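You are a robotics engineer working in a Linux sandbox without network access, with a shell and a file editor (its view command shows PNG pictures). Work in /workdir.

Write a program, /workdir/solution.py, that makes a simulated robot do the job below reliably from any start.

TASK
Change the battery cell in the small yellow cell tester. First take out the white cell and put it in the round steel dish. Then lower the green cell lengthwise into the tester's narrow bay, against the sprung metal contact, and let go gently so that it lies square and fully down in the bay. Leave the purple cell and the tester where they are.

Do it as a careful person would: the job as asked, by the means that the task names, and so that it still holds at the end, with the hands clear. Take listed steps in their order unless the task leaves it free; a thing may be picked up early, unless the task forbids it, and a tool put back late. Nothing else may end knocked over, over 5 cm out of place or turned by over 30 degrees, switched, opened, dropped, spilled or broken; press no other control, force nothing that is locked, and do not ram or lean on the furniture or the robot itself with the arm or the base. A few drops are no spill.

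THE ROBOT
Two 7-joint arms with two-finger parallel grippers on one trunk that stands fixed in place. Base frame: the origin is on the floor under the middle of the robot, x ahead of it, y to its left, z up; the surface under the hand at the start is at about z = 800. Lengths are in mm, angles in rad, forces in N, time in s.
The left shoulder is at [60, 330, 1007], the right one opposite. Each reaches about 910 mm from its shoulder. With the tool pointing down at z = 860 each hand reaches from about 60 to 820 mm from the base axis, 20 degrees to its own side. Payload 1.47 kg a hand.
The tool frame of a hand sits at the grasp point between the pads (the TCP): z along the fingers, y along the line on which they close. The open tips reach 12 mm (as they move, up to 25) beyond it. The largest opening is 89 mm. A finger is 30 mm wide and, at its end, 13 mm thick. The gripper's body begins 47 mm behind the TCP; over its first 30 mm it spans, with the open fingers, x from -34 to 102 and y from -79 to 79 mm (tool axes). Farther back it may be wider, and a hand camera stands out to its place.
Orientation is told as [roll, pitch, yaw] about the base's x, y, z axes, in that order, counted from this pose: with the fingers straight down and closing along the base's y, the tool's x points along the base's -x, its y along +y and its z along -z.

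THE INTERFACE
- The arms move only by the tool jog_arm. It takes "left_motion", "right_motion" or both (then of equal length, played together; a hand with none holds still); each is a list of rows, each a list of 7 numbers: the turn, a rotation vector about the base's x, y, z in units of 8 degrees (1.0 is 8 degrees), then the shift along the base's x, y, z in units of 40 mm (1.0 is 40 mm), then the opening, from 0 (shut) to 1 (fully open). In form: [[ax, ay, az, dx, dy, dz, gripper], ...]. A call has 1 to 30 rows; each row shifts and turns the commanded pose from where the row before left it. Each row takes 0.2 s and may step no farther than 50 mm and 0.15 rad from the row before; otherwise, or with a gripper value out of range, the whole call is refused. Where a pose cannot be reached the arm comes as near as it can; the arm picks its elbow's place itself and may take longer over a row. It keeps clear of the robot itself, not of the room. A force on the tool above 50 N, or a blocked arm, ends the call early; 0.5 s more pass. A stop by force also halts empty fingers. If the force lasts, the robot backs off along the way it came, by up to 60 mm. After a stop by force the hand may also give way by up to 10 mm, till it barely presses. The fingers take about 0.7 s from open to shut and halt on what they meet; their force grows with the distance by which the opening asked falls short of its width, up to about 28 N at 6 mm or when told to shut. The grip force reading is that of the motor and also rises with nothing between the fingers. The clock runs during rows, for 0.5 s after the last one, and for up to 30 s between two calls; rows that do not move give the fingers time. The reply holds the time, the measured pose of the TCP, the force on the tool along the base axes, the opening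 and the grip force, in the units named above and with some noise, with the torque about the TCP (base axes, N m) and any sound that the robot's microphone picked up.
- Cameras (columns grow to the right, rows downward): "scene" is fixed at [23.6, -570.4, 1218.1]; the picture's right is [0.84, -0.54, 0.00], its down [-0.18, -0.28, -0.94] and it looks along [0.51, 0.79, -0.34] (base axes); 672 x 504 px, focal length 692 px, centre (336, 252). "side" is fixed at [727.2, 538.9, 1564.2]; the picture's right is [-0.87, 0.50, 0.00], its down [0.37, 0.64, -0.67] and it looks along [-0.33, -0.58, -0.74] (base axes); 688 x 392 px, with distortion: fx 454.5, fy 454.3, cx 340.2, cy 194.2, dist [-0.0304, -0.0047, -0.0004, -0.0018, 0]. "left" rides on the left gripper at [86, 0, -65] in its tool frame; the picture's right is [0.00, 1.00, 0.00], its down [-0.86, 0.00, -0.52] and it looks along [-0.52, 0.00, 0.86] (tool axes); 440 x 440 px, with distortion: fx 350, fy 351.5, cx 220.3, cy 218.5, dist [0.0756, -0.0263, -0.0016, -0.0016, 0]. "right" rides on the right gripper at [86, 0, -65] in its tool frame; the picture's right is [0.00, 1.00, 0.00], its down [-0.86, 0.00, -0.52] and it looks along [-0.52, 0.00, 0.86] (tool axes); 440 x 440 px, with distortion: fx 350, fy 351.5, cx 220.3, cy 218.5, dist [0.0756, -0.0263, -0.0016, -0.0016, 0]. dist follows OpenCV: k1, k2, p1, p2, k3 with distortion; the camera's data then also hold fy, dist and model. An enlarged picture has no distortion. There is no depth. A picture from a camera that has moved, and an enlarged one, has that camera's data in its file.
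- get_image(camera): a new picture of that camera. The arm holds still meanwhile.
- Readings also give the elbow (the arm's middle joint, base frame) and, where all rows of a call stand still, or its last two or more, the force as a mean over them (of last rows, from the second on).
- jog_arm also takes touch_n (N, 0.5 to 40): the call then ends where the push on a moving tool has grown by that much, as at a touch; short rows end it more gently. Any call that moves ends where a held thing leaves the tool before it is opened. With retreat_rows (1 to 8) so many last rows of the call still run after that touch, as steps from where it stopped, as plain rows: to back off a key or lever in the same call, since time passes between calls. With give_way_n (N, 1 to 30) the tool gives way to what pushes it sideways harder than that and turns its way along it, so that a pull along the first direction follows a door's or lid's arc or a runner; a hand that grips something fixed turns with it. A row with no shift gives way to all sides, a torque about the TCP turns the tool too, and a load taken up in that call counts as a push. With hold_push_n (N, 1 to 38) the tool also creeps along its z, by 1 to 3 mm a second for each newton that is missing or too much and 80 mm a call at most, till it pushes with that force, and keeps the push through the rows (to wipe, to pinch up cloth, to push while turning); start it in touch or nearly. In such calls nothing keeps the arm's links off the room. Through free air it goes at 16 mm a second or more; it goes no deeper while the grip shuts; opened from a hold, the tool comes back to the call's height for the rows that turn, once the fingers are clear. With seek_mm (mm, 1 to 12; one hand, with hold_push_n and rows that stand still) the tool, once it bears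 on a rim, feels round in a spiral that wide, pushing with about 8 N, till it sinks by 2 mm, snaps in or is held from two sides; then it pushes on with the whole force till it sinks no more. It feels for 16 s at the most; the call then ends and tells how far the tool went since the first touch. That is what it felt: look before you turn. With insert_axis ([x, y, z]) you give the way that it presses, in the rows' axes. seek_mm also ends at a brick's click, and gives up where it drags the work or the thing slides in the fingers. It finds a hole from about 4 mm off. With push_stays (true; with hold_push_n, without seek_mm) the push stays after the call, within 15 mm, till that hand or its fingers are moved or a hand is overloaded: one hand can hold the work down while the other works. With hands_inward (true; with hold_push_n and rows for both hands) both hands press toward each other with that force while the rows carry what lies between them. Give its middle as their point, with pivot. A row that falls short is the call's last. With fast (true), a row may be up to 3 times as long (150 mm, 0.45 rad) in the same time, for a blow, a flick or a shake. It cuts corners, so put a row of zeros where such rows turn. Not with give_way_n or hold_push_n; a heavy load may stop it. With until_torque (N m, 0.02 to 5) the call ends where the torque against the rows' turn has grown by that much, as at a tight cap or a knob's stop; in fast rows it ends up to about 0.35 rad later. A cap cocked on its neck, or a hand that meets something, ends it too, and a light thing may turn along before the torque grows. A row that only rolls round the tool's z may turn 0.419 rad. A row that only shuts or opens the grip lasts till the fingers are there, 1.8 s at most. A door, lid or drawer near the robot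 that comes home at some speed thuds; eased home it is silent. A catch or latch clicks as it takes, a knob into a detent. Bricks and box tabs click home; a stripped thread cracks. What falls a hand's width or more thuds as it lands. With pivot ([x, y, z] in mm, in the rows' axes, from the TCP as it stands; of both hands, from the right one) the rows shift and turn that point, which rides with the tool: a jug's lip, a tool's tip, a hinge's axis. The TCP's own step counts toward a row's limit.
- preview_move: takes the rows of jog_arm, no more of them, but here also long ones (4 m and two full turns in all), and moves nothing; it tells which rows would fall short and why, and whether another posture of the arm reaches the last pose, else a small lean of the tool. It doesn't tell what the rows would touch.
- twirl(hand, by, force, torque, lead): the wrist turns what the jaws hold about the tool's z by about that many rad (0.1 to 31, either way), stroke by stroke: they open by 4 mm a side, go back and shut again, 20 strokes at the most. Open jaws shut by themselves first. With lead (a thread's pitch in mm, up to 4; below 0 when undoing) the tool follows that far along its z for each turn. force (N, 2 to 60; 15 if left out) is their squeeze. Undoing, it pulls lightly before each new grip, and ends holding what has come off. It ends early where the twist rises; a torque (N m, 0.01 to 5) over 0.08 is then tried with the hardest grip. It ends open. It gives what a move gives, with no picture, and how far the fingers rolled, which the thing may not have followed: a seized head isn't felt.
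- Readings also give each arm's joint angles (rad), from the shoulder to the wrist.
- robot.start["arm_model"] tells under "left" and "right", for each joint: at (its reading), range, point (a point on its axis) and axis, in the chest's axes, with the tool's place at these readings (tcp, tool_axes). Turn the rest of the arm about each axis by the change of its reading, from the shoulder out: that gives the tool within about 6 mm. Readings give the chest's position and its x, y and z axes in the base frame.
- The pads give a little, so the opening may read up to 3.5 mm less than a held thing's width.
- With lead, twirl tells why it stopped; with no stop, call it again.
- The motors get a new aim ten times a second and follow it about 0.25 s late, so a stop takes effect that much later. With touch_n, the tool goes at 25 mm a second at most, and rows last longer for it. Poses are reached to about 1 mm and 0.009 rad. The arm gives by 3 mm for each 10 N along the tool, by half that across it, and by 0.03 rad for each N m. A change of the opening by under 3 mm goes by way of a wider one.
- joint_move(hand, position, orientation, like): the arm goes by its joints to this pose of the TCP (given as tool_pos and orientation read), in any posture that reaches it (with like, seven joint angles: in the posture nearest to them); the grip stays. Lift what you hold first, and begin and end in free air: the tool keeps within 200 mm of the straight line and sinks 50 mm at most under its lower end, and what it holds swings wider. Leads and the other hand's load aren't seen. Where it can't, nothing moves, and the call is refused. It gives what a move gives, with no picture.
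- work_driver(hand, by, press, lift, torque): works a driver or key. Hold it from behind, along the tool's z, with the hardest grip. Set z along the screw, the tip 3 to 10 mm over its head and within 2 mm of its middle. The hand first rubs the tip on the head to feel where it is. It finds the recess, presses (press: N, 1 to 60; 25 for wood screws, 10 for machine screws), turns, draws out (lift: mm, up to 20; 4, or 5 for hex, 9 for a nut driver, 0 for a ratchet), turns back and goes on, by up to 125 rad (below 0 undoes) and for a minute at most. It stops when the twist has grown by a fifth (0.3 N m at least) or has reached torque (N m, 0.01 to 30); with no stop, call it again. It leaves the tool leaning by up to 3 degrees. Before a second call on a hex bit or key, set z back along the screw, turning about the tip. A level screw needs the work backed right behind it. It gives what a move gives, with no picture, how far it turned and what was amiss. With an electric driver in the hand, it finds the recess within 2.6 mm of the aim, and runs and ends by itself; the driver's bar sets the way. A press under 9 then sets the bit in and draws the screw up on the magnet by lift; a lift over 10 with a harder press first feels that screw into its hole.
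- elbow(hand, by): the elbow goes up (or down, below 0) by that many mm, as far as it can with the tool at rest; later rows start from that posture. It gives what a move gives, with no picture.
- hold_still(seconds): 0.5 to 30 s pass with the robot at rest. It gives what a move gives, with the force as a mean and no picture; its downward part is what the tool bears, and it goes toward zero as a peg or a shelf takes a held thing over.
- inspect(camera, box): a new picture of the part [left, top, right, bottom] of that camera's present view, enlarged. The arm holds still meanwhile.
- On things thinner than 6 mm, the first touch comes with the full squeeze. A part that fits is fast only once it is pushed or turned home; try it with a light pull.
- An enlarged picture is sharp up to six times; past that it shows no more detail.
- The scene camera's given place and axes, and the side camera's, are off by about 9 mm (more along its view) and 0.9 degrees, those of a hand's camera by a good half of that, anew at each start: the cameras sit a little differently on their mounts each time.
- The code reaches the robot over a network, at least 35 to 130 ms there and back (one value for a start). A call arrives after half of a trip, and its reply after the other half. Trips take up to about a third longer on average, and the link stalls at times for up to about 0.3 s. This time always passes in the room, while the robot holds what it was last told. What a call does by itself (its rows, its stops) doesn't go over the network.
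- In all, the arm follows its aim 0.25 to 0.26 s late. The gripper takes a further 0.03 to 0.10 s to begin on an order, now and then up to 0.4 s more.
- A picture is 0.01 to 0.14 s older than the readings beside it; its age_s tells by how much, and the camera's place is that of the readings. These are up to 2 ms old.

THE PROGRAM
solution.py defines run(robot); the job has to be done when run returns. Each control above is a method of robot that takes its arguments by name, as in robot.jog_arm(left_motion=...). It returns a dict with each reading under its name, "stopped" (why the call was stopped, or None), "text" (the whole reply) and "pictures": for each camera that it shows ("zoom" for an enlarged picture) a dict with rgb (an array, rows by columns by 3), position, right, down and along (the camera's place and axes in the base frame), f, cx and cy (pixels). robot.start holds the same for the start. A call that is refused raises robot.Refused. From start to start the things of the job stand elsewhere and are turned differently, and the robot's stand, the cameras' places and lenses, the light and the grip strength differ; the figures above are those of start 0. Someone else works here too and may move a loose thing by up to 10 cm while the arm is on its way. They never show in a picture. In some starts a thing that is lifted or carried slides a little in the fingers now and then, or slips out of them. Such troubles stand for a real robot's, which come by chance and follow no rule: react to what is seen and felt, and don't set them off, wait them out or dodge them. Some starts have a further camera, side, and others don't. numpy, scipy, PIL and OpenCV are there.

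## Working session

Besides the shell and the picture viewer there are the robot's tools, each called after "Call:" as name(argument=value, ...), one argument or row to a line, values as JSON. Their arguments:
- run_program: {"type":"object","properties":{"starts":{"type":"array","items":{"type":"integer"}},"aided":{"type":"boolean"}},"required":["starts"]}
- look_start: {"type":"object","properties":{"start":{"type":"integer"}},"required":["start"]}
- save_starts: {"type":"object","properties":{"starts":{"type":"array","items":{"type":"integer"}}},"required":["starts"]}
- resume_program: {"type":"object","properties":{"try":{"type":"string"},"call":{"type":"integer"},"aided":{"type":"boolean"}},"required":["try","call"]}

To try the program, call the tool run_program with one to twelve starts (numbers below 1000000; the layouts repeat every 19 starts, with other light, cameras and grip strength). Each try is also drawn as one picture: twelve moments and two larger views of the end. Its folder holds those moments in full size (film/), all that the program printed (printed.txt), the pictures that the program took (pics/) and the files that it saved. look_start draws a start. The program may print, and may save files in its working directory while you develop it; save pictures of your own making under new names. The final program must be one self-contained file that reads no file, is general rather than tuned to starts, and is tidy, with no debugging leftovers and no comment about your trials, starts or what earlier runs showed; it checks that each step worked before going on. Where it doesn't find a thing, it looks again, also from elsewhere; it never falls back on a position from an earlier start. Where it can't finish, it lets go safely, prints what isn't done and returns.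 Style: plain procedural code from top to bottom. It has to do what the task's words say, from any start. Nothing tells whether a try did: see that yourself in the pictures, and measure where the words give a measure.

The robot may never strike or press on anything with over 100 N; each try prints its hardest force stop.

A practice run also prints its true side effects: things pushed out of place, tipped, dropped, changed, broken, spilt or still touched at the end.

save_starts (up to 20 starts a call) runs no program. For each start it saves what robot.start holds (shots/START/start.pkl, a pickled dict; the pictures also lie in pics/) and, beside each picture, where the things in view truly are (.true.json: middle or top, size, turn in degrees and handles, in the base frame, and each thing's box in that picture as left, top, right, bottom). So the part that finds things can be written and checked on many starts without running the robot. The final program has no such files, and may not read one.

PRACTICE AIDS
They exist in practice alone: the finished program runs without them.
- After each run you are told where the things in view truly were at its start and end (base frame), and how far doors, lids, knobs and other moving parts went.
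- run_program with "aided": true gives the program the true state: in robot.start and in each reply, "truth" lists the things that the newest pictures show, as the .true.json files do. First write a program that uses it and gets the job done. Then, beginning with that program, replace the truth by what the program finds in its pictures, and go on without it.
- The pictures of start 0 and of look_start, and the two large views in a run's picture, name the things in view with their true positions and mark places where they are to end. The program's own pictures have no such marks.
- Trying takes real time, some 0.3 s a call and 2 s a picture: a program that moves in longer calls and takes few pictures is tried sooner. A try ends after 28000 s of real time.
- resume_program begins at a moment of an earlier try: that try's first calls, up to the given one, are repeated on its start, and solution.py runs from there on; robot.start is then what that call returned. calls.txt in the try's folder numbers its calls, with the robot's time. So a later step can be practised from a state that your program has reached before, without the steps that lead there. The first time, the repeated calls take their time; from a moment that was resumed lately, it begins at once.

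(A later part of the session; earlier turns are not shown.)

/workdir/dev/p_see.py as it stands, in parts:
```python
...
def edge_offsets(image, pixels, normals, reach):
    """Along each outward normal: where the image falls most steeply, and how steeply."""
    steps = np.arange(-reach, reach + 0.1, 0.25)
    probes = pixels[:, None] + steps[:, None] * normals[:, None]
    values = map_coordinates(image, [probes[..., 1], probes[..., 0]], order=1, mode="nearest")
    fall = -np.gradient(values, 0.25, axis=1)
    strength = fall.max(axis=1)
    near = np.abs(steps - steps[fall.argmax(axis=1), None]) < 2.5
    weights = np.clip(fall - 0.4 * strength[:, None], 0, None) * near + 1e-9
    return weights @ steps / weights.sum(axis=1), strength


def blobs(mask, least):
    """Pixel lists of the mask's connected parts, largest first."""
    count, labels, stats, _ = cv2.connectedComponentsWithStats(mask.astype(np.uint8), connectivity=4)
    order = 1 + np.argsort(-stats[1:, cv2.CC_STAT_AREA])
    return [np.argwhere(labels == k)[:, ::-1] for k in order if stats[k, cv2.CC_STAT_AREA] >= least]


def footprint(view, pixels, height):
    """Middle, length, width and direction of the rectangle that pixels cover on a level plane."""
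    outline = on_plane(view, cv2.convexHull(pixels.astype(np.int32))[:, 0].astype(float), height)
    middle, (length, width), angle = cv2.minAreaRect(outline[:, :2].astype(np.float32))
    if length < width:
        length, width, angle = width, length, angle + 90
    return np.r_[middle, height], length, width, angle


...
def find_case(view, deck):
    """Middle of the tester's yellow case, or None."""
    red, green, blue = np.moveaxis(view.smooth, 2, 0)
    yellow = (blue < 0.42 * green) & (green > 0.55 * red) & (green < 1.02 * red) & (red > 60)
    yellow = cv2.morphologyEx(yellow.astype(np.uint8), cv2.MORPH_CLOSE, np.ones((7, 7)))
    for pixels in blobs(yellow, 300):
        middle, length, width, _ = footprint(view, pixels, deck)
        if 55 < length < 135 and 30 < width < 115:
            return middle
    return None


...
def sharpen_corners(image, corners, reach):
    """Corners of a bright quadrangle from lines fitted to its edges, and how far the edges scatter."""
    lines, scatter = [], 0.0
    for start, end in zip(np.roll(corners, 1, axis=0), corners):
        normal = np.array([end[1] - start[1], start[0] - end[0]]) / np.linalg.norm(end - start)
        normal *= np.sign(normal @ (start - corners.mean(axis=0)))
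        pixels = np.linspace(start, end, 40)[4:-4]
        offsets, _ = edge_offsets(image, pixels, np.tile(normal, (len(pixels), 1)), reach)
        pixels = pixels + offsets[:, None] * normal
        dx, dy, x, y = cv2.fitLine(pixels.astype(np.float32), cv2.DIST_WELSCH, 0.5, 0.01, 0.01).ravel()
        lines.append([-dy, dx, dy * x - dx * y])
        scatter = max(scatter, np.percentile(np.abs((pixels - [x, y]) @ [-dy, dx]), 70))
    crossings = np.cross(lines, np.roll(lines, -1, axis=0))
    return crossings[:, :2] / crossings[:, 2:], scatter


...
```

```bash
cd /workdir && mkdir -p src && cat > src/a_head.py <<'EOF'
"""Change the cell in the yellow tester, with the left arm and its hand camera.

Lengths are in mm and angles in degrees. A pose is a TCP place with [roll, pitch, yaw].
"""
from types import SimpleNamespace

import cv2
import numpy as np
from scipy.ndimage import map_coordinates
from scipy.optimize import least_squares
from scipy.spatial import cKDTree
from scipy.spatial.transform import Rotation

UP = np.array([0.0, 0.0, 1.0])
ATTEMPTS = 10

# The left arm and its hand.
SHOULDER = np.array([60.0, 330.0, 1007.0])
WRIST_BACK, WRIST_ASIDE, ARM_REACH = 247.0, 76.0, 640.0
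ELBOW_OUT_JOINTS = [0.6, 0.2, -0.1, 1.5, 0.0, 1.6, -2.4]
RIGHT_HAND_REST = np.array([330.0, -380.0, 1100.0])
TOOL_AT_ZERO = np.diag([-1.0, 1.0, -1.0])
CAMERA_PLACE = np.array([86.5, 0.0, -65.5])
CAMERA_AXES = np.array([[0, 1, 0], [-0.856, 0, -0.517], [-0.517, 0, 0.856]])
PICTURE = 440
FULL_OPENING = 89.0
FINGER_HALF_WIDTH, FINGER_THICKNESS, FINGERTIP = 15.0, 13.0, 25.3
GRIP_DEPTH = 22.5  # a cell's axis lies this far beyond the TCP, so that the tips clear the bay's rails

# The bench, and a grid of places on it to look at for a thing that isn't in view.
BENCH = 800.0
CARRY_HEIGHT = 88.0
SEARCH_GRID = [(600, 130), (450, -30), (440, 210), (620, -70), (620, 300), (320, 80), (330, -130), (730, 130)]

# The cells. Stations run along the axis toward the + end; a part is (colour weights, from, to).
CELL_RADIUS, CELL_HALF = 7.05, 25.2
LABEL_START, LABEL_END, BAND_END = -24.2, 14.7, 23.1
GREEN = SimpleNamespace(name="green", parts=[((-1, 1, 0), LABEL_START, LABEL_END), ((-0.3, 0, 1), LABEL_END, BAND_END)])
WHITE = SimpleNamespace(name="white", parts=[((-0.5, 0, 1), -23.9, 23.9)])

# The tester: across the bay, along it from the fixed + contact, and above the deck.
DECK = 16.0
CASE_MIDDLE, CASE_HALF = np.array([-9.2, 25.7, 0.0]), np.array([37.5, 45.0])
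DISPLAY_MIDDLE, DISPLAY_SIZE = np.array([-31.2, 40.6, 1.75]), np.array([16.15, 44.15, 0.0])
DISPLAY_CORNERS = np.array([[-1, -1, 0], [-1, 1, 0], [1, 1, 0], [1, -1, 0]]) * DISPLAY_SIZE / 2
DISPLAY_COLOUR = np.array([1.0, 1.08, 1.01])
CONTACTS = np.array([(u, v, 0.0) for u in range(-10, 11, 2) for v in (-3, 0, 48, 52, 56, 60, 62)])
SEAT = np.array([0.0, CELL_HALF, CELL_RADIUS])
# The way of the + nub into the bay: gap to the fixed contact, height, and slope of the cell.
NUB_APPROACH = [(3.5, 25, 18), (3.5, 10, 18), (0.3, 10, 18)]
NUB_SWING = [(0, 10, 16), (-0.4, 9.8, 14), (-0.8, 9.5, 12), (-0.8, 9.3, 10), (-0.6, 9.1, 8), (0, 9, 6),
             (0.4, 8.8, 4), (0.6, 8.6, 2), (0.6, 8.5, 0)]

# The dish, above the bench.
DISH_RADIUS, DISH_RIM, DISH_FLOOR, DISH_FLOOR_RADIUS = 73.5, 42.0, 14.0, 55.0


# ---------------------------------------------------------------- geometry

def heading(yaw):
    return np.array([np.cos(np.radians(yaw)), np.sin(np.radians(yaw)), 0.0])


def bearing(vector):
    return np.degrees(np.arctan2(vector[1], vector[0]))


def tool_axes(angles):
    return Rotation.from_euler("xyz", angles, degrees=True).as_matrix() @ TOOL_AT_ZERO


def tester_axes(tester):
    """A tester pose is the foot of its fixed contact and its turn; these are its axes as rows."""
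    return np.array([heading(tester[3]), heading(tester[3] + 90), UP])


def from_tester(tester, points):
    return tester[:3] + points @ tester_axes(tester)


def to_tester(tester, points):
    return (points - tester[:3]) @ tester_axes(tester).T


def mounted(view, mount):
    """The view with its camera placed by a correction of the mount: a shift and a turn."""
    view = SimpleNamespace(**vars(view))
    view.origin = view.place + view.axes @ (CAMERA_PLACE + mount[:3])
    view.rows = CAMERA_AXES @ (view.axes @ Rotation.from_rotvec(mount[3:]).as_matrix()).T
    return view


def project(view, points):
    seen = (points - view.origin) @ view.rows.T
    return view.centre + view.f * seen[..., :2] / np.maximum(seen[..., 2:], 1.0)


def on_plane(view, pixels, height):
    flat = (pixels - view.centre) / view.f
    rays = np.concatenate([flat, np.ones_like(flat[..., :1])], axis=-1) @ view.rows
    return view.origin + rays * (height - view.origin[2]) / np.minimum(rays[..., 2:], -0.05)


def in_picture(pixels):
    return (pixels.min(axis=-1) > 3) & (pixels.max(axis=-1) < PICTURE - 4)


def level_grid(middle, half, step):
    ticks = np.arange(-half, half + step / 2, step)
    x, y = np.meshgrid(ticks, ticks)
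    return middle + np.dstack([x, y, 0 * x])


def cell_surface(middle, axis, front, stations, angles):
    """Points on a cell's side at these stations and angles round from the direction `front`."""
    ring = np.cos(angles)[..., None] * front + np.sin(angles)[..., None] * np.cross(axis, front)
    return middle + stations[..., None] * axis + CELL_RADIUS * ring
EOF
cat > src/b_see.py <<'EOF'


# ---------------------------------------------------------------- reading pictures

def colours_at(view, points):
    """Red, green and blue that the picture shows at a grid of points."""
    pixels = project(view, points).astype(np.float32)
    return np.moveaxis(cv2.remap(view.rgb, pixels, None, cv2.INTER_LINEAR, borderMode=cv2.BORDER_REPLICATE), 2, 0)


def edge_offsets(image, pixels, normals, reach):
    """Along each outward normal: where the image falls most steeply, and how steeply."""
    steps = np.arange(-reach, reach + 0.1, 0.25)
    probes = pixels[:, None] + steps[:, None] * normals[:, None]
    values = map_coordinates(image, [probes[..., 1], probes[..., 0]], order=1, mode="nearest")
    fall = -np.gradient(values, 0.25, axis=1)
    strength = fall.max(axis=1)
    near = np.abs(steps - steps[fall.argmax(axis=1), None]) < 2.5
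    weights = np.clip(fall - 0.4 * strength[:, None], 0, None) * near + 1e-9
    return weights @ steps / weights.sum(axis=1), strength


def morph(image, operation, pixels):
    size = 2 * int(pixels / 2) + 1
    return cv2.morphologyEx(image.astype(np.uint8), operation, cv2.getStructuringElement(cv2.MORPH_ELLIPSE, (size, size)))


def blobs(mask, least):
    """Pixel lists of the mask's connected parts, largest first."""
    _, labels, stats, _ = cv2.connectedComponentsWithStats(mask.astype(np.uint8), connectivity=4)
    order = 1 + np.argsort(-stats[1:, cv2.CC_STAT_AREA])
    return [np.argwhere(labels == k)[:, ::-1] for k in order if stats[k, cv2.CC_STAT_AREA] >= least]


def footprint(view, pixels, height):
    """Middle, length, width and direction of the rectangle that pixels cover on a level plane."""
    outline = on_plane(view, cv2.convexHull(pixels.astype(np.int32))[:, 0].astype(float), height)
    middle, (length, width), angle = cv2.minAreaRect(outline[:, :2].astype(np.float32))
    if length < width:
        length, width, angle = width, length, angle + 90
    return np.r_[middle, height], length, width, angle


def spot_case(bot, view):
    """Middle of the tester's yellow case, or None."""
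    red, green, blue = np.moveaxis(view.rgb, 2, 0)
    yellow = (blue < 0.58 * green) & (green > 0.55 * red) & (green < 1.02 * red) & (blue < 0.5 * red) & (red > 60)
    for pixels in blobs(morph(morph(yellow, cv2.MORPH_OPEN, 3), cv2.MORPH_CLOSE, 7), 300):
        middle, length, width, _ = footprint(view, pixels, bot.bench + DECK)
        if 55 < length < 140 and 30 < width < 120:
            return middle
    return None


def sharpen_corners(image, corners, reach):
    """Corners of a bright quadrangle from lines fitted to its edges, and how far the edges scatter."""
    lines, scatter = [], 0.0
    for start, end in zip(np.roll(corners, 1, axis=0), corners):
        normal = np.array([end[1] - start[1], start[0] - end[0]]) / np.linalg.norm(end - start)
        normal *= np.sign(normal @ (start - corners.mean(axis=0)))
        pixels = np.linspace(start, end, 40)[4:-4]
        offsets, _ = edge_offsets(image, pixels, np.tile(normal, (len(pixels), 1)), reach)
        pixels = pixels + offsets[:, None] * normal
        dx, dy, x, y = cv2.fitLine(pixels.astype(np.float32), cv2.DIST_WELSCH, 0.5, 0.01, 0.01).ravel()
        lines.append([-dy, dx, dy * x - dx * y])
        scatter = max(scatter, np.percentile(np.abs((pixels - [x, y]) @ [-dy, dx]), 70))
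    crossings = np.cross(lines, np.roll(lines, -1, axis=0))
    return crossings[:, :2] / crossings[:, 2:], scatter


def spot_display(bot, view):
    """The tester's display: its corner pixels, its colour and the tester pose that they give; or None."""
    case = spot_case(bot, view)
    if case is None:
        return None
    height = bot.bench + DECK + DISPLAY_MIDDLE[2]
    red, green, blue = np.moveaxis(view.rgb, 2, 0)
    for level in (110, 150, 80, 190, 55):
        for pixels in blobs((green > 0.9 * red) & (blue > 0.62 * green) & (green > level), 500):
            middle, length, width, angle = footprint(view, pixels, height)
            if not (36 < length < 54 and 12.5 < width < 20 and 10 < np.linalg.norm(middle - case) < 42):
                continue
            turn = angle + (90 if heading(angle + 90) @ (case - middle) > 0 else -90)
            outline = DISPLAY_CORNERS * [width / DISPLAY_SIZE[0], length / DISPLAY_SIZE[1], 0]
            corners = project(view, from_tester(np.r_[middle, turn], outline))
            for reach in (4, 2.5):
                corners, scatter = sharpen_corners(green, corners, reach)
            if scatter < 0.35 and in_picture(corners).all():
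                places = on_plane(view, corners, height)
                turn = bearing(places[1] + places[2] - places[0] - places[3]) - 90
                tester = np.r_[from_tester(np.r_[places.mean(axis=0), turn], -DISPLAY_MIDDLE), turn]
                colour = np.median(view.rgb[pixels[:, 1], pixels[:, 0]], axis=0)
                return SimpleNamespace(view=view, corners=corners, colour=colour, tester=tester)
    return None


def spot_dish(bot, view):
    """Middle of the dish's floor, found by the circle of its rim round a grey inside; or None."""
    rim = bot.bench + DISH_RIM
    middle = on_plane(view, view.centre, rim)
    grid = level_grid(middle, int(0.9 * np.linalg.norm(view.origin - middle)), 1.0)
    red, _, blue = colours_at(view, grid)
    seen = in_picture(project(view, grid))
    down, across = np.gradient(np.log(cv2.GaussianBlur(blue, (0, 0), 0.8) + 20))
    slope = (across + 1j * down) ** 2 * seen / (across ** 2 + down ** 2 + 0.02 ** 2)
    x, y, _ = np.moveaxis(level_grid(np.zeros(3), 80, 1.0), 2, 0)
    ring = np.exp(-((np.hypot(x, y) - DISH_RADIUS) / 2.0) ** 2 + 2j * np.arctan2(y, x))
    ring /= np.abs(ring).sum()
    score = sum(cv2.filter2D(part(slope), -1, part(ring), borderType=cv2.BORDER_CONSTANT) for part in (np.real, np.imag))
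    grey = cv2.blur(((blue > 0.84 * red) & (blue < 1.25 * red) & seen).astype(np.float32), (71, 71))
    best = np.unravel_index(np.argmax(score * (grey > 0.5)), score.shape)
    view.debug = score[best], grey[best]
    if score[best] < 0.3 or grey[best] <= 0.5:
        return None
    return np.r_[grid[best][:2], bot.bench + DISH_FLOOR]


def dish_holds_cell(view, dish):
    """Whether a cell's black print shows on the smooth floor of the dish."""
    step = 0.4
    grid = level_grid(dish + 12 * UP, 70, step)
    light = colours_at(view, grid).mean(axis=0)
    marks = morph(light, cv2.MORPH_BLACKHAT, 3 / step) > 0.25 * light + 12
    inside = np.linalg.norm(grid - dish - 12 * UP, axis=2) < DISH_FLOOR_RADIUS
    view.debug = (marks & inside).sum() * step ** 2, marks * inside
    return (marks & inside).sum() * step ** 2 > 25


def cell_outline(view, middle, axis, first, last):
    """Pixels on the outline of a cell's side between two stations, and their outward normals."""
    front = view.origin - middle
    front = front - (front @ axis) * axis
    limit = np.arccos(min(0.5, CELL_RADIUS / np.linalg.norm(front)))
    front = front / np.linalg.norm(front)
    arc = np.linspace(-0.75, 0.75, 15) * limit
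    run = np.arange(first + 1.5, last - 1.0, 1.5)
    stations = np.r_[np.full(len(arc), first), np.full(len(arc), last), run, run]
    angles = np.r_[arc, arc, np.full(len(run), -limit), np.full(len(run), limit)]
    on_arc = np.arange(len(angles)) < 2 * len(arc)
    outline, onward, inward = project(view, cell_surface(
        middle, axis, front,
        np.array([stations, stations + 0.1 * ~on_arc, np.where(on_arc, (first + last) / 2, stations)]),
        np.array([angles, angles + 0.01 * on_arc, angles * on_arc])))
    normals = (onward - outline)[:, ::-1] * [1, -1] / np.linalg.norm(onward - outline, axis=1, keepdims=True)
    return outline, normals * np.sign((normals * (outline - inward)).sum(axis=1, keepdims=True))


def fit_cell(views, kind, middle, axis, slack, reaches=(3.0, 1.5, 0.8)):
    """Fit a cell to its edges in the views; slack is how far its height may differ from the guess."""
    side = np.cross(UP, axis)
    swing = np.array([side, np.cross(axis, side)]) / np.linalg.norm(side)
    parts = [(view, view.rgb @ np.float32(colour), first, last) for view in views for colour, first, last in kind.parts]
    scale = views[0].f / np.linalg.norm(views[0].origin - middle)

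    def pose(x):
        turned = axis + x[3:] @ swing / CELL_HALF
        return middle + x[:3], turned / np.linalg.norm(turned)

    def misses(x, edges, normals, clear):
        pixels = np.vstack([cell_outline(view, *pose(x), first, last)[0] for view, _, first, last in parts])
        return np.r_[((pixels - edges) * normals).sum(axis=1)[clear] / scale, 0.3 * x[[2, 4]] / slack]

    x = np.zeros(5)
    for reach in reaches:
        found = []
        for view, image, first, last in parts:
            pixels, normals = cell_outline(view, *pose(x), first, last)
            offsets, strength = edge_offsets(image, pixels, normals, max(3.0, reach * scale))
            found.append((pixels + offsets[:, None] * normals, normals, (strength > 4) & in_picture(pixels)))
        edges, normals, clear = map(np.concatenate, zip(*found))
        fit = least_squares(misses, x, args=(edges, normals, clear), loss="soft_l1", f_scale=reach / 10, max_nfev=12)
        x = fit.x
    cell = SimpleNamespace(match=(np.abs(fit.fun[:-2]) < 0.2 + 0.6 / scale).sum() / len(clear), resting=slack < 0.1)
    cell.middle, cell.axis = pose(x)
    return cell


def is_green(red, green, blue):
    return (green - red > 0.22 * (green + red) + 4) & (green > blue)


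def cell_blobs(view, kind, scale):
    red, green, blue = np.moveaxis(view.rgb, 2, 0)
    if kind is GREEN:
        masks = [is_green(red, green, blue)]
    else:
        pale = (blue > 0.86 * red) & (blue < 1.15 * red) & (np.abs(green - red) < 0.045 * red + 1)
        masks = [pale & (green > level) for level in (75, 120, 170)]
    for mask in masks:
        yield from blobs(morph(morph(mask, cv2.MORPH_CLOSE, 4 * scale), cv2.MORPH_OPEN, 6 * scale), 250 * scale ** 2)


def resting_height(bot, place):
    """Height of the axis of a cell that lies level at this place."""
    if (np.abs(to_tester(bot.tester, place) - CASE_MIDDLE)[:2] < CASE_HALF).all():
        return bot.bench + DECK + CELL_RADIUS
    if np.linalg.norm((place - bot.dish)[:2]) < DISH_FLOOR_RADIUS:
        return bot.bench + DISH_FLOOR + CELL_RADIUS
    return bot.bench + CELL_RADIUS


def guess_cell(view, kind, pixels, height):
    """Middle and axis of a level cell whose label covers these pixels, or None if they don't fit one."""
    middle, length, width, angle = footprint(view, pixels, height)
    _, first, last = kind.parts[0]
    axis = heading(angle)
    sight = (middle - view.origin) / (view.origin[2] - height)
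    if not (0.6 < length / (last - first + CELL_RADIUS * abs(sight @ axis)) < 1.35 and 9 < width < 24):
        return None
    middle = middle - axis * CELL_RADIUS * (sight @ axis) / 2
    if kind is GREEN:
        stations, angles = np.meshgrid(np.linspace(21, 26.5, 6), np.linspace(-0.9, 0.9, 9))
        ends = [colours_at(view, cell_surface(middle, way, UP, stations, angles)) for way in (axis, -axis)]
        silver = [np.percentile(blue - 0.6 * red, 65) for red, _, blue in ends]
        axis = axis if silver[0] > silver[1] else -axis
    return middle - axis * (first + last) / 2, axis


def spot_cell(bot, view, kind):
    """The cell of this kind that the view shows best, or None."""
    top = bot.bench + DECK + CELL_RADIUS
    scale = view.f / np.linalg.norm(view.origin - on_plane(view, view.centre, top))
    best = SimpleNamespace(match=0.0)
    for pixels in cell_blobs(view, kind, scale):
        guess = guess_cell(view, kind, pixels, resting_height(bot, footprint(view, pixels, top)[0]))
        if guess is None:
            continue
        level = fit_cell([view], kind, *guess, slack=0.01)
        free = fit_cell([view], kind, *guess, slack=5.0, reaches=(4.0, 3.0, 1.5, 0.8))
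        cell = free if free.match > level.match + 0.15 else level
        view.debug = level, free
        if cell.match > best.match:
            best = cell
        if best.match > 0.7:
            break
    return best if best.match > 0.45 else None


def label_ends(view, depth):
    """Stations at which the label of a held green cell seems to end, were its axis at this depth; or None."""
    stations, angles = np.meshgrid(np.arange(-42, 30, 0.1), np.linspace(-0.45, 0.45, 9))
    surface = cell_surface(view.place + depth * view.axes[:, 2], view.axes[:, 0], -view.axes[:, 2], stations, angles)
    red, green, blue = colours_at(view, surface)
    label = np.flatnonzero(is_green(red, green, blue).mean(axis=0) > 0.5)
    if len(label) < 100 or label[0] < 15 or label[-1] > stations.shape[1] - 16:
        return None
    rise = np.gradient((green - red).mean(axis=0))
    ends = []
    for index, sign in ((label[0], 1), (label[-1], -1)):
        near = slice(index - 12, index + 13)
        weights = np.clip(sign * rise[near] - 0.4 * (sign * rise[near]).max(), 1e-9, None)
        ends.append(weights @ stations[0, near] / weights.sum())
    return np.array(ends)


def clutter(bot, view, middle, half):
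    """Points of the bench round a place that the view doesn't show bare."""
    grid = level_grid(np.r_[middle[:2], bot.bench], half, 1.5)
    red, green, blue = colours_at(view, grid) + 1
    tint = np.array([green / red, blue / red]) - bot.bench_tint[:, None, None]
    taken = (np.abs(tint[0]) > 0.08) | (np.abs(tint[1]) > 0.13) | (red < 0.25 * np.median(red))
    taken = morph(taken, cv2.MORPH_OPEN, 3).astype(bool) | ~in_picture(project(view, grid))
    return grid[taken | (np.linalg.norm((grid - bot.dish)[..., :2], axis=2) < DISH_RADIUS + 14)]
EOF
cat > dev/off.py <<'EOF'
import pickle,glob,sys,time
exec(open('/workdir/src/a_head.py').read()); exec(open('/workdir/src/b_see.py').read())
np.set_printoptions(precision=2,suppress=True,linewidth=220)
def mk(e,bot):
    c=e['pic']; p,R=e['pose']
    rgb=cv2.GaussianBlur(np.minimum(c['rgb'].astype(np.float32)/bot.white,255/bot.white.max()).astype(np.float32),(0,0),0.8)
    return mounted(SimpleNamespace(rgb=rgb,f=c['f'],centre=np.array([c['cx'],c['cy']]),place=p,axes=R),bot.mount)
def logs(pat='0*'):
    for f in sorted(glob.glob(f'/workdir/runs/{pat}/log.pkl')):
        if '008_start6' not in f: yield f.split('/')[-2],pickle.load(open(f,'rb'))
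def calib(L):
    bot=SimpleNamespace(white=np.ones(3),mount=np.zeros(6),bench=800.)
    ok=[d for d in (spot_display(bot,mk(e,bot)) for e in L if e['tag']=='cal') if d]
    s=least_squares(lambda x: np.concatenate([(project(mounted(d.view,x[:6]),from_tester(x[6:],DISPLAY_MIDDLE+DISPLAY_CORNERS))-d.corners).ravel() for d in ok]),np.r_[np.zeros(6),ok[0].tester],x_scale='jac')
    bot.mount,bot.tester=s.x[:6],s.x[6:]; bot.bench=s.x[8]-DECK; bot.n=len(ok)
    bot.white=np.median([d.colour/d.colour[0] for d in ok],0)/DISPLAY_COLOUR
    c=mk(L[0],bot).rgb.reshape(-1,3)+1; bot.bench_tint=np.median(c[:,1:]/c[:,:1],0)
    bot.dish=np.array([e['truth']['dish']['top'] for e in L if 'dish' in e['truth']][0])
    return bot
def tile(ims,cols,size,name='/workdir/pics/t.png'):
    out=[]
    for t,im in ims:
        if im.ndim==2: im=np.dstack([im]*3)
        im=cv2.resize(np.ascontiguousarray(np.clip(im[...,::-1],0,255)).astype(np.uint8),(size,size),interpolation=cv2.INTER_AREA)
        cv2.putText(im,t,(3,13),0,.45,(0,0,255),1,cv2.LINE_AA); out.append(im)
    while len(out)%cols: out.append(np.zeros_like(out[0]))
    cv2.imwrite(name,np.vstack([np.hstack(out[i:i+cols]) for i in range(0,len(out),cols)]))
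def draw(v,kind,c):
    im=np.ascontiguousarray(np.clip(v.rgb,0,255).astype(np.uint8))
    if c is not None:
      for _,a,b in kind.parts:
        for p in cell_outline(v,c.middle,c.axis,a,b)[0]: cv2.circle(im,tuple(np.round(p*16).astype(int)),16,(255,0,255),-1,cv2.LINE_AA,4)
    return im
EOF
cat > dev/t_all.py <<'EOF'
exec(open('/workdir/dev/off.py').read())
for n,L in logs():
    bot=calib(L); print(n,bot.n,bot.tester,bot.white,bot.bench_tint)
    o=[]
    for e in L:
        v=mk(e,bot)
        if e['tag'] in('survey','dish_held','dish_low','dish_done','check2'):
            t0=time.time(); d=spot_dish(bot,v); s='%s %.2f/%.2f %s'%(e['tag'],*v.debug,None if d is None else (d-bot.dish)[:2].round(0))
            if e['tag'] in('dish_held','dish_done'): dish_holds_cell(v,bot.dish); s+=' ink %.0f'%v.debug[0]
            o.append(s)
    print('  ',' | '.join(o))
    o=[]
    for e in L:
        if e['tag'] in('tester_held','check1','check2'):
            d=spot_display(bot,mk(e,bot)); o.append('%s %s'%(e['tag'],d and d.tester-bot.tester))
    print('  ',' | '.join(o))
EOF
python3 dev/t_all.py
```

```text
008_start1 5 [719.43 194.17 815.82   0.26] [1.   1.06 1.05] [0.86 0.7 ]
   survey 0.63/1.00 [2. 2.] | dish_held 0.44/0.77 [-0. -0.] ink 12 | dish_low 0.58/0.57 [-2.  3.] | dish_done 0.48/0.67 [-0.  2.] ink 1 | check2 -0.00/0.00 None
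   tester_held [ 0.06  0.01  0.   -0.02] | check1 [ 0.6   0.28  0.   -0.14] | check2 [ 0.72  0.14  0.   -0.1 ]
008_start2 5 [719.26 194.22 815.71  -0.12] [1.   1.05 1.03] [0.87 0.72]
   survey 0.54/1.00 [14. -2.] | dish_held 0.40/0.78 [-1.  3.] ink 22 | dish_low 0.59/0.77 [-1.  3.] | dish_done 0.46/0.81 [-1.  2.] ink 8 | check2 -0.00/0.00 None
   tester_held [0.78 0.02 0.   0.12] | check1 [ 1.11  1.88  0.   -0.02] | check2 [1.17 1.75 0.   0.02]
008_start3 5 [669.14 144.23 816.03  -0.16] [1.   1.01 0.96] [0.85 0.68]
   survey 0.65/1.00 [ 1. 20.] | dish_held 0.47/0.64 [0. 1.] ink 24 | dish_low 0.54/0.50 [-2.  0.] | dish_done 0.48/0.52 [-1. -2.] ink 6 | check2 -0.00/0.00 None
   tester_held [-0.    0.05  0.   -0.02] | check1 [0.49 0.41 0.   0.11] | check2 [0.29 0.33 0.   0.11]
008_start4 5 [669.33 144.27 815.75   0.16] [1.   1.03 0.99] [0.87 0.7 ]
   survey 0.59/1.00 [ 2. 22.] | dish_held 0.38/0.85 [-2. -2.] ink 27 | dish_low 0.63/0.67 [-2.  2.] | dish_done 0.45/0.78 [-2. -2.] ink 12 | check2 -0.00/0.00 None
   tester_held [ 0.22  0.02  0.   -0.04] | check1 [ 1.63 -0.7   0.   -0.1 ] | check2 [ 1.97 -0.99  0.    0.  ]
008_start5 5 [669.06 144.32 815.84  -0.12] [1.   0.96 0.92] [0.87 0.71]
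   survey 0.17/0.51 None | dish_held 0.44/0.85 [-1.  2.] ink 17 | dish_low 0.53/0.65 [-1.  3.] | dish_done 0.44/0.76 [-2.  1.] ink 4 | check2 0.00/0.00 None
   tester_held [ 0.03  0.3   0.   -0.  ] | check1 [0.13 0.03 0.   0.18] | check2 [ 0.22 -0.05  0.    0.26]
010_start11 5 [669.43  94.37 815.97   0.09] [1.   1.   0.99] [0.86 0.7 ]
   survey -0.00/0.00 None | dish_held 0.40/0.89 [ 0. -0.] ink 18 | dish_low 0.42/0.79 [-1.  3.] | dish_done 0.41/0.83 [ 1. -1.] ink 2 | check2 0.00/0.00 None
   tester_held [-0.17  0.02  0.   -0.05] | check1 [ 0.21 -0.21  0.    0.03] | check2 [0.54 0.02 0.   0.03]
010_start6 5 [719.11 194.27 816.29  -0.1 ] [1.   0.94 0.9 ] [0.86 0.69]
   survey 0.62/1.00 [-3. 17.] | dish_held 0.52/0.63 [ 1. -1.] ink 17 | check2 -0.00/0.00 None | check2 -0.00/0.00 None
   tester_held [-0.07  0.16  0.   -0.01] | check1 [ 0.33 -0.03  0.    0.13] | check2 [0.42 0.02 0.   0.1 ] | tester_held [3.03 3.7  0.   2.  ] | check1 [3.49 4.51 0.   0.24] | check2 [3.58 4.78 0.   0.19]
010_start7 5 [669.3  144.35 816.56  -0.04] [1.   1.01 0.97] [0.86 0.7 ]
   survey 0.50/0.99 [ 1. 21.] | dish_held 0.40/0.85 [ 1. -1.] ink 23 | dish_low 0.56/0.70 [-0. -0.] | dish_done 0.45/0.78 [-0. -1.] ink 4 | check2 0.00/0.00 None
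   tester_held [-1.54  0.15  0.   -0.6 ] | check1 [-1.35  0.67  0.   -0.18] | check2 [-1.01  0.18  0.   -0.2 ]
010_start8 5 [669.29 144.12 815.53  -0.21] [1.   1.06 1.06] [0.85 0.69]
   survey 0.42/1.00 [ 7. 12.] | dish_held 0.43/0.80 [-1. -1.] ink 16 | dish_low 0.55/0.68 [-0.  1.] | dish_done 0.45/0.82 [-0. -1.] ink 3 | check2 -0.00/0.00 None
   tester_held [0.09 0.11 0.   0.05] | check1 [-0.17  0.4   0.   -0.15] | check2 [-0.2   0.48  0.   -0.18]
010_start9 5 [669.15  94.26 816.62  -0.11] [1.   1.   0.98] [0.86 0.69]
   survey 0.58/1.00 [-0.  0.] | dish_held 0.42/0.78 [-1. -1.] ink 29 | dish_low 0.56/0.64 [0. 2.] | dish_done 0.46/0.79 [ 0. -1.] ink 10 | check2 -0.00/0.00 None
   tester_held [0.08 0.01 0.   0.02] | check1 [ 0.56  0.52  0.   -0.03] | check2 [0.3  0.8  0.   0.02]
```

```bash
cd /workdir && cat > dev/t_dish.py <<'EOF'
exec(open('/workdir/dev/off.py').read())
ims=[]
for n,L in logs():
    if n[-2:] not in ('t2','t3','t6','t7','t8'): continue
    bot=calib(L)
    for tag in('survey','dish_held','dish_low','dish_done'):
        e=([e for e in L if e['tag']==tag]+[L[11]])[0]; v=mk(e,bot)
        im=np.ascontiguousarray(np.moveaxis(colours_at(v,level_grid(bot.dish+[0,0,28],100,.5)),0,2)).clip(0,255).astype(np.uint8)
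        for a in np.arange(0,360,10): cv2.circle(im,tuple((200+147*heading(a)[:2]).round().astype(int)),1,(255,0,255),-1)
        ims.append((n[4:]+tag,im))
tile([ims[i*4+j] for j in range(4) for i in range(5)],5,360)
EOF
python3 dev/t_dish.py
```

```text
(no output)
```

View /workdir/pics/t.png

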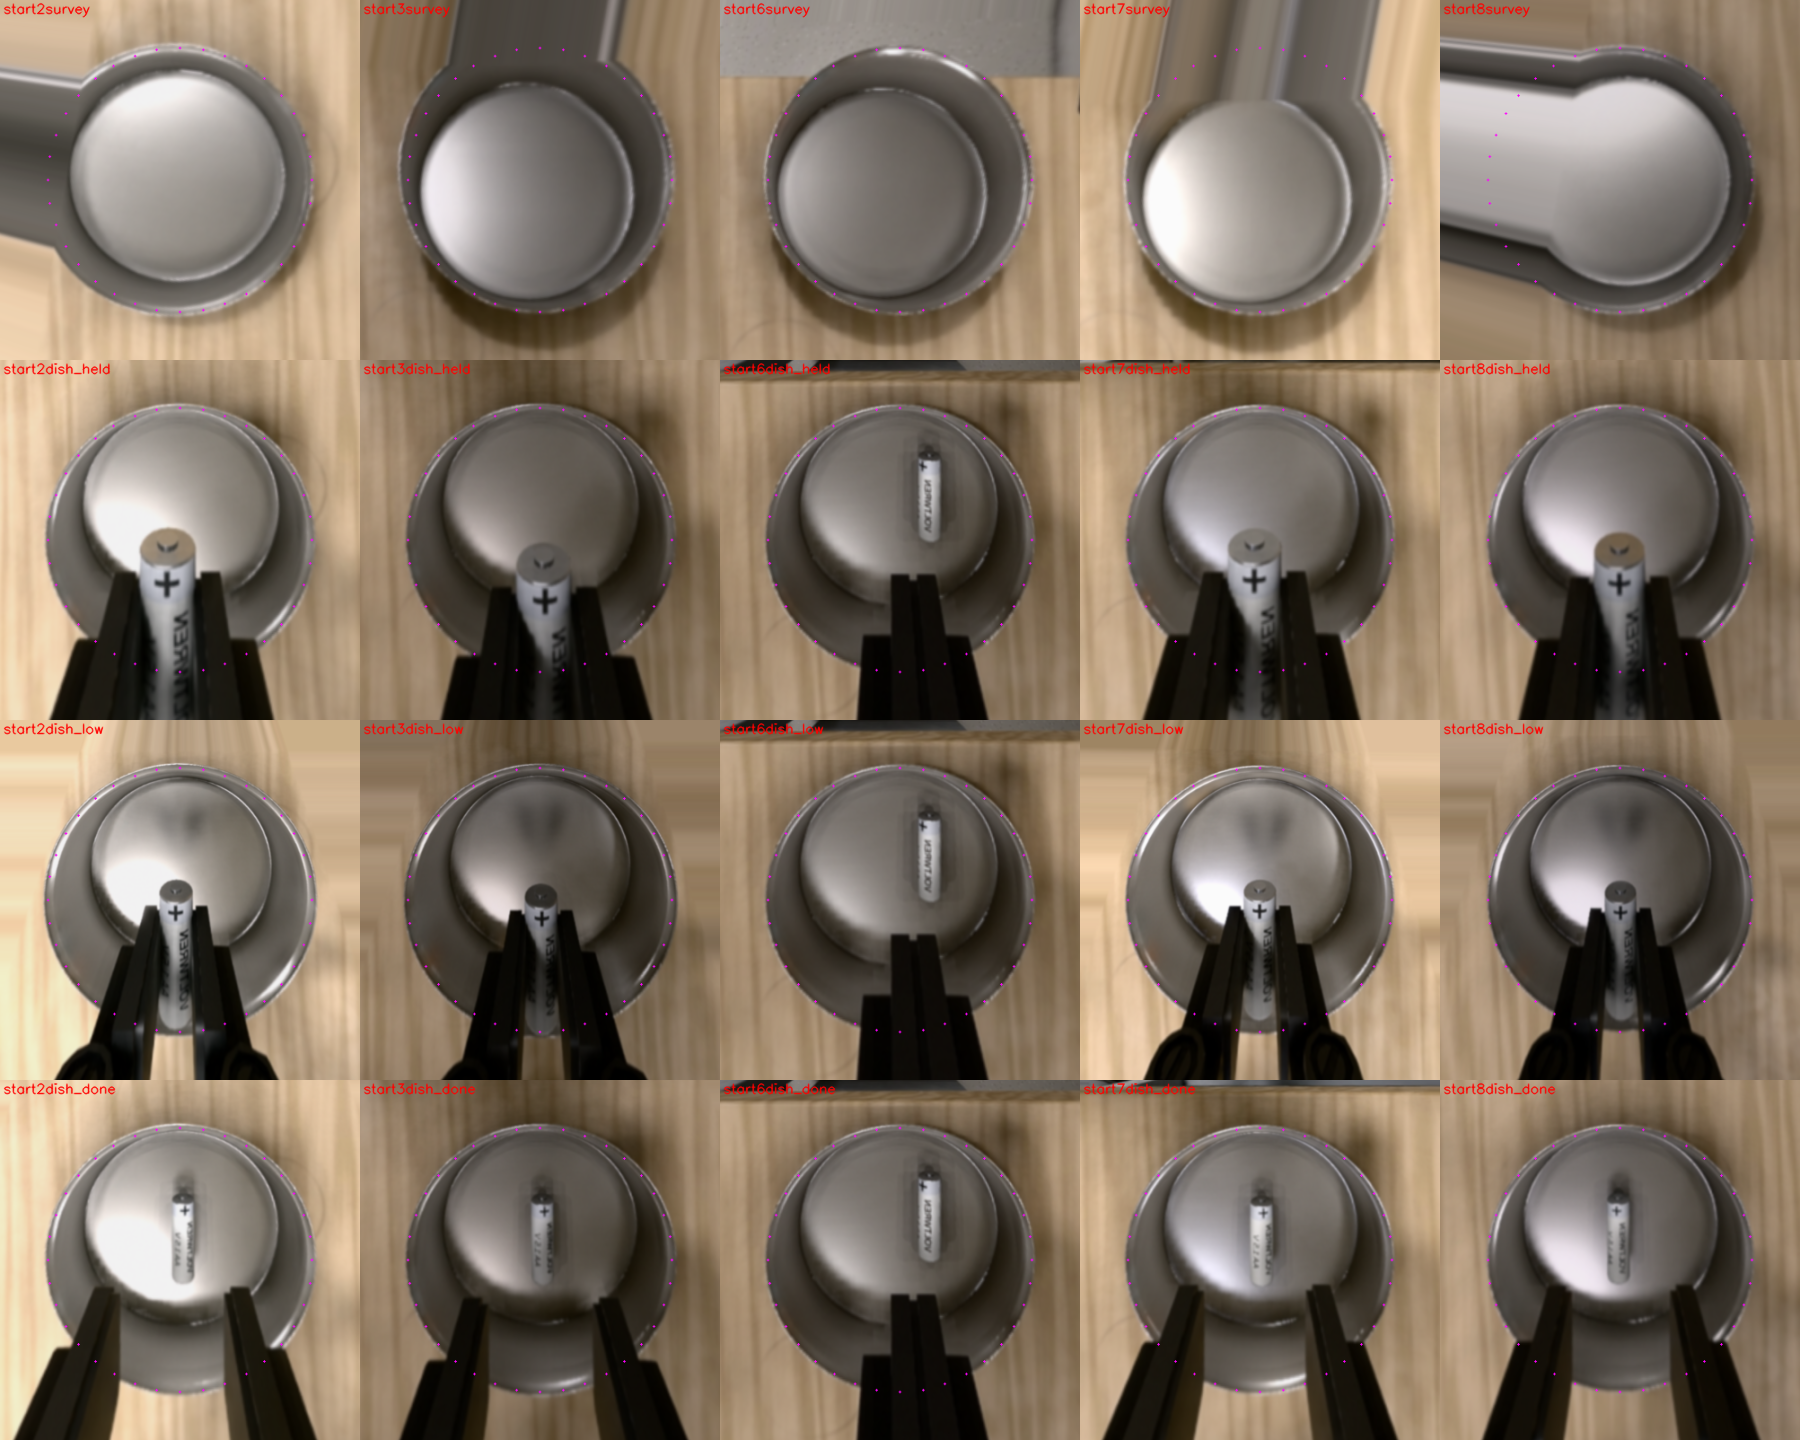

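```bash
cd /workdir && python3 - <<'EOF'
s=open('src/b_see.py').read()
a=s.index('def spot_dish'); b=s.index('def cell_outline')
s=s[:a]+'''def spot_dish(bot, view):
    """Middle of the dish's floor, found as a grey disc with bench round its rim; or None."""
    middle = on_plane(view, view.centre, bot.bench + DISH_RIM)
    grid = level_grid(middle, int(0.9 * np.linalg.norm(view.origin - middle)), 1.0)
    red, _, blue = colours_at(view, grid) + 1
    grey = np.clip((blue / red - 0.83) / 0.08, -1, 1) * in_picture(project(view, grid)) * (red > 45)
    radius = np.linalg.norm(level_grid(np.zeros(3), 85, 1.0), axis=2) - DISH_RADIUS
    inside, rim, outside = (
        cv2.filter2D(grey, -1, zone / zone.sum(), borderType=cv2.BORDER_CONSTANT)
        for zone in (radius < 0, np.abs(radius + 4) < 4, np.abs(radius - 6) < 4))
    best = np.unravel_index(np.argmax(inside + rim - 2 * outside), grey.shape)
    view.debug = inside[best], rim[best], outside[best]
    if min(inside[best], rim[best]) < 0.35 or outside[best] > -0.25:
        return None
    return np.r_[grid[best][:2], bot.bench + DISH_FLOOR]


def dish_holds_cell(view, dish):
    """Whether a cell's black print shows on the smooth floor of the dish."""
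    step = 0.4
    middle = dish + 12 * UP
    grid = level_grid(middle, 60, step)
    light = colours_at(view, grid).mean(axis=0)
    marks = morph(light, cv2.MORPH_BLACKHAT, 3 / step) > 0.15 * light + 6
    inside = np.linalg.norm(grid - middle, axis=2) < DISH_FLOOR_RADIUS - 5
    view.debug = (marks & inside).sum() * step ** 2, marks * inside
    return (marks & inside).sum() * step ** 2 > 15


'''+s[b:]
open('src/b_see.py','w').write(s)
EOF
cat > dev/t_all.py <<'EOF'
exec(open('/workdir/dev/off.py').read())
for n,L in logs():
    bot=calib(L); o=[]
    for e in L:
        v=mk(e,bot)
        if e['tag'] in('survey','dish_held','dish_low','dish_done') or e is L[1]:
            t0=time.time(); d=spot_dish(bot,v); s='%s %.2f/%.2f/%.2f %s'%(e['tag'][-4:],*v.debug,None if d is None else (d-bot.dish)[:2].round(0))
            if e['tag'] in('survey','dish_done'): dish_holds_cell(v,bot.dish); s+=' ink %.0f'%v.debug[0]
            o.append(s)
    print(n,' | '.join(o))
EOF
python3 dev/t_all.py
cat > dev/t_spot.py <<'EOF'
exec(open('/workdir/dev/off.py').read())
from collections import defaultdict
R=defaultdict(list); bad=[]
for n,L in logs():
    bot=calib(L)
    for i,e in enumerate(L):
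        v=mk(e,bot)
        for kind in (WHITE,GREEN):
            if not(e['tag'] in('survey','cal','lost','check1','check2','tester_held') or e['tag'].endswith('above')): continue
            t=e['truth'].get(kind.name+' battery cell'); t0=time.time(); c=spot_cell(bot,v,kind); dt=time.time()-t0
            vis=t is not None and in_picture(project(v,np.array(t['centre'])+np.outer([-25,25],heading(t['yaw'])))).all() and t['centre'][2]<830
            if c is None:
                if vis: R[kind.name,e['tag']].append([np.nan]*7); bad.append((f'{n[4:]} {i} {kind.name} miss',v.rgb))
                continue
            d=c.middle-t['centre'] if t else np.full(3,99.); dy=(bearing(c.axis)-t['yaw']+180)%360-180 if t else 99
            if kind is WHITE: dy=(dy+90)%180-90
            if np.linalg.norm(d)>4 or abs(dy)>5 or not c.resting: bad.append((f'{n[4:]} {i} {kind.name} {d.round(0)} {dy:.0f} {c.match:.2f} {c.resting}',draw(v,kind,c)))
            else: R[kind.name,e['tag']].append([d@heading(t['yaw']),d@heading(t['yaw']+90),d[2],dy,c.match,v.debug[1].match,dt])
for k in sorted(R):
    A=np.array(R[k]); print(k,len(A),'miss',np.isnan(A[:,0]).sum(),np.nanmean(A,0),np.nanstd(A,0)[:4],'min',np.nanmin(A[:,4]).round(2))
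print([b[0] for b in bad]); tile(bad[:24],6,300)
EOF
python3 dev/t_spot.py 2>&1 | grep -v -i warn
```

```text
008_start1 rvey 0.79/0.63/-0.61 [-0. -1.] ink 0 | cal -0.01/-0.03/-0.16 None | held 0.34/0.26/-0.79 None | _low 0.26/0.29/-0.81 None | done 0.30/0.31/-0.86 None ink 9
008_start2 rvey 0.90/0.73/-0.64 [-1. -0.] ink 0 | cal -0.09/0.01/-0.19 None | held 0.60/0.66/-0.74 [ 0. -1.] | _low 0.59/0.67/-0.65 [ 1. -0.] | done 0.58/0.65/-0.79 [ 1. -0.] ink 28
008_start3 rvey 0.65/0.32/-0.64 None ink 0 | cal -0.01/-0.04/-0.16 None | held 0.14/0.01/-0.80 None | _low 0.10/0.03/-0.80 None | done 0.08/0.04/-0.86 None ink 22
008_start4 rvey 0.78/0.55/-0.53 [-2. -1.] ink 0 | cal -0.01/-0.03/-0.16 None | held 0.39/0.36/-0.75 [ 1. -2.] | _low 0.33/0.35/-0.76 None | done 0.32/0.37/-0.83 None ink 42
008_start5 rvey 0.32/0.39/-0.36 None ink 0 | cal -0.01/-0.03/-0.16 None | held 0.44/0.50/-0.78 [ 0. -2.] | _low 0.36/0.48/-0.80 [-0. -1.] | done 0.33/0.40/-0.88 None ink 12
010_start11 rvey 0.08/0.20/-0.24 None ink 0 | cal -0.01/-0.03/-0.16 None | held 0.65/0.69/-0.76 [ 0. -0.] | _low 0.58/0.63/-0.66 [0. 0.] | done 0.59/0.63/-0.90 [ 1. -1.] ink 9
010_start6 rvey 0.61/0.45/-0.52 [-1.  0.] ink 0 | cal -0.01/-0.04/-0.16 None | held 0.15/0.10/-0.85 None
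010_start7 rvey 0.59/0.34/-0.68 None ink 0 | cal -0.01/-0.04/-0.16 None | held 0.39/0.31/-0.77 None | _low 0.34/0.34/-0.84 None | done 0.31/0.33/-0.86 None ink 19
010_start8 rvey 0.69/0.45/-0.62 [-0. -0.] ink 0 | cal -0.13/-0.02/-0.22 None | held 0.44/0.44/-0.79 [ 0. -0.] | _low 0.38/0.46/-0.88 [ 1. -1.] | done 0.43/0.45/-0.86 [ 1. -0.] ink 22
010_start9 rvey 0.90/0.80/-0.84 [-0.  0.] ink 0 | cal -0.01/-0.04/-0.16 None | held 0.40/0.41/-0.77 [ 0. -1.] | _low 0.35/0.40/-0.77 [ 0. -0.] | done 0.37/0.40/-0.87 [ 0. -1.] ink 43
  A=np.array(R[k]); print(k,len(A),'miss',np.isnan(A[:,0]).sum(),np.nanmean(A,0),np.nanstd(A,0)[:4],'min',np.nanmin(A[:,4]).round(2))
  var = nanvar(a, axis=axis, dtype=dtype, out=out, ddof=ddof,
  A=np.array(R[k]); print(k,len(A),'miss',np.isnan(A[:,0]).sum(),np.nanmean(A,0),np.nanstd(A,0)[:4],'min',np.nanmin(A[:,4]).round(2))
('green', 'check1') 11 miss 0 [-0.26  0.08 -0.   -0.12  0.95  0.97  0.09] [0.32 0.27 0.39 0.15] min 0.79
('green', 'check2') 11 miss 0 [-0.1   0.49 -0.    0.15  0.87  0.9   0.12] [0.32 0.48 0.39 0.28] min 0.81
('green', 'green_above') 13 miss 0 [-0.11 -0.05  0.03  0.02  0.96  0.97  0.1 ] [0.24 0.17 0.41 0.18] min 0.76
('green', 'lost') 2 miss 1 [-0.26 -0.1   0.67 -0.29  1.    0.99  0.08] [0. 0. 0. 0.] min 1.0
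('green', 'survey') 10 miss 7 [-0.34 -0.8   0.2   0.45  0.87  0.88  0.16] [0.67 0.34 0.3  0.21] min 0.83
('white', 'cal') 42 miss 2 [-1.06  0.21  0.06  0.08  0.89  0.73  0.12] [0.31 0.32 0.35 0.35] min 0.49
('white', 'lost') 1 miss 1 [nan nan nan nan nan nan nan] [nan nan nan nan] min nan
('white', 'survey') 5 miss 4 [-0.81  0.65  0.02  0.74  0.48  0.45  0.14] [0. 0. 0. 0.] min 0.48
('white', 'white_above') 11 miss 0 [-1.02  0.04  0.11 -0.09  0.99  0.94  0.06] [0.37 0.19 0.37 0.16] min 0.97
['start1 0 white miss', 'start1 0 green miss', 'start1 2 white [ 1.  1. -1.] 1 0.57 False', 'start2 0 white [ 27.  19. -20.] 14 0.52 False', 'start2 0 green miss', 'start2 2 white [ 1.  2. -1.] 5 0.48 False', 'start3 0 white [ 19.  11. -17.] 10 0.46 False', 'start3 2 white miss', 'start4 0 white [ 18.  12. -17.] 10 0.59 False', 'start4 0 green miss', 'start4 2 white [-7.  1.  5.] 21 0.52 False', 'start5 0 white [ 18.  10. -18.] 11 0.54 False', 'start5 2 white miss', 'start5 25 white [302. 239.  10.] 3 0.68 False', 'start11 0 green miss', 'start11 2 white [ 27.   1. -20.] 4 0.57 False', 'start6 0 white miss', 'start6 0 green miss', 'start6 2 white [-10.   1.   8.] 21 0.52 False', 'start6 13 white [  2.  12. -20.] 1 0.99 False', 'start6 13 green miss', 'start7 0 white miss', 'start7 2 white [-11.   1.   9.] 25 0.59 False', 'start7 11 white miss', 'start8 0 white miss', 'start8 0 green miss', 'start8 2 white [-14.   1.  10.] 25 0.59 False', 'start9 0 white [ 13.   5. -13.] 6 0.48 False', 'start9 0 green miss', 'start9 2 white [-0.  1.  1.] 1 0.50 False']
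```

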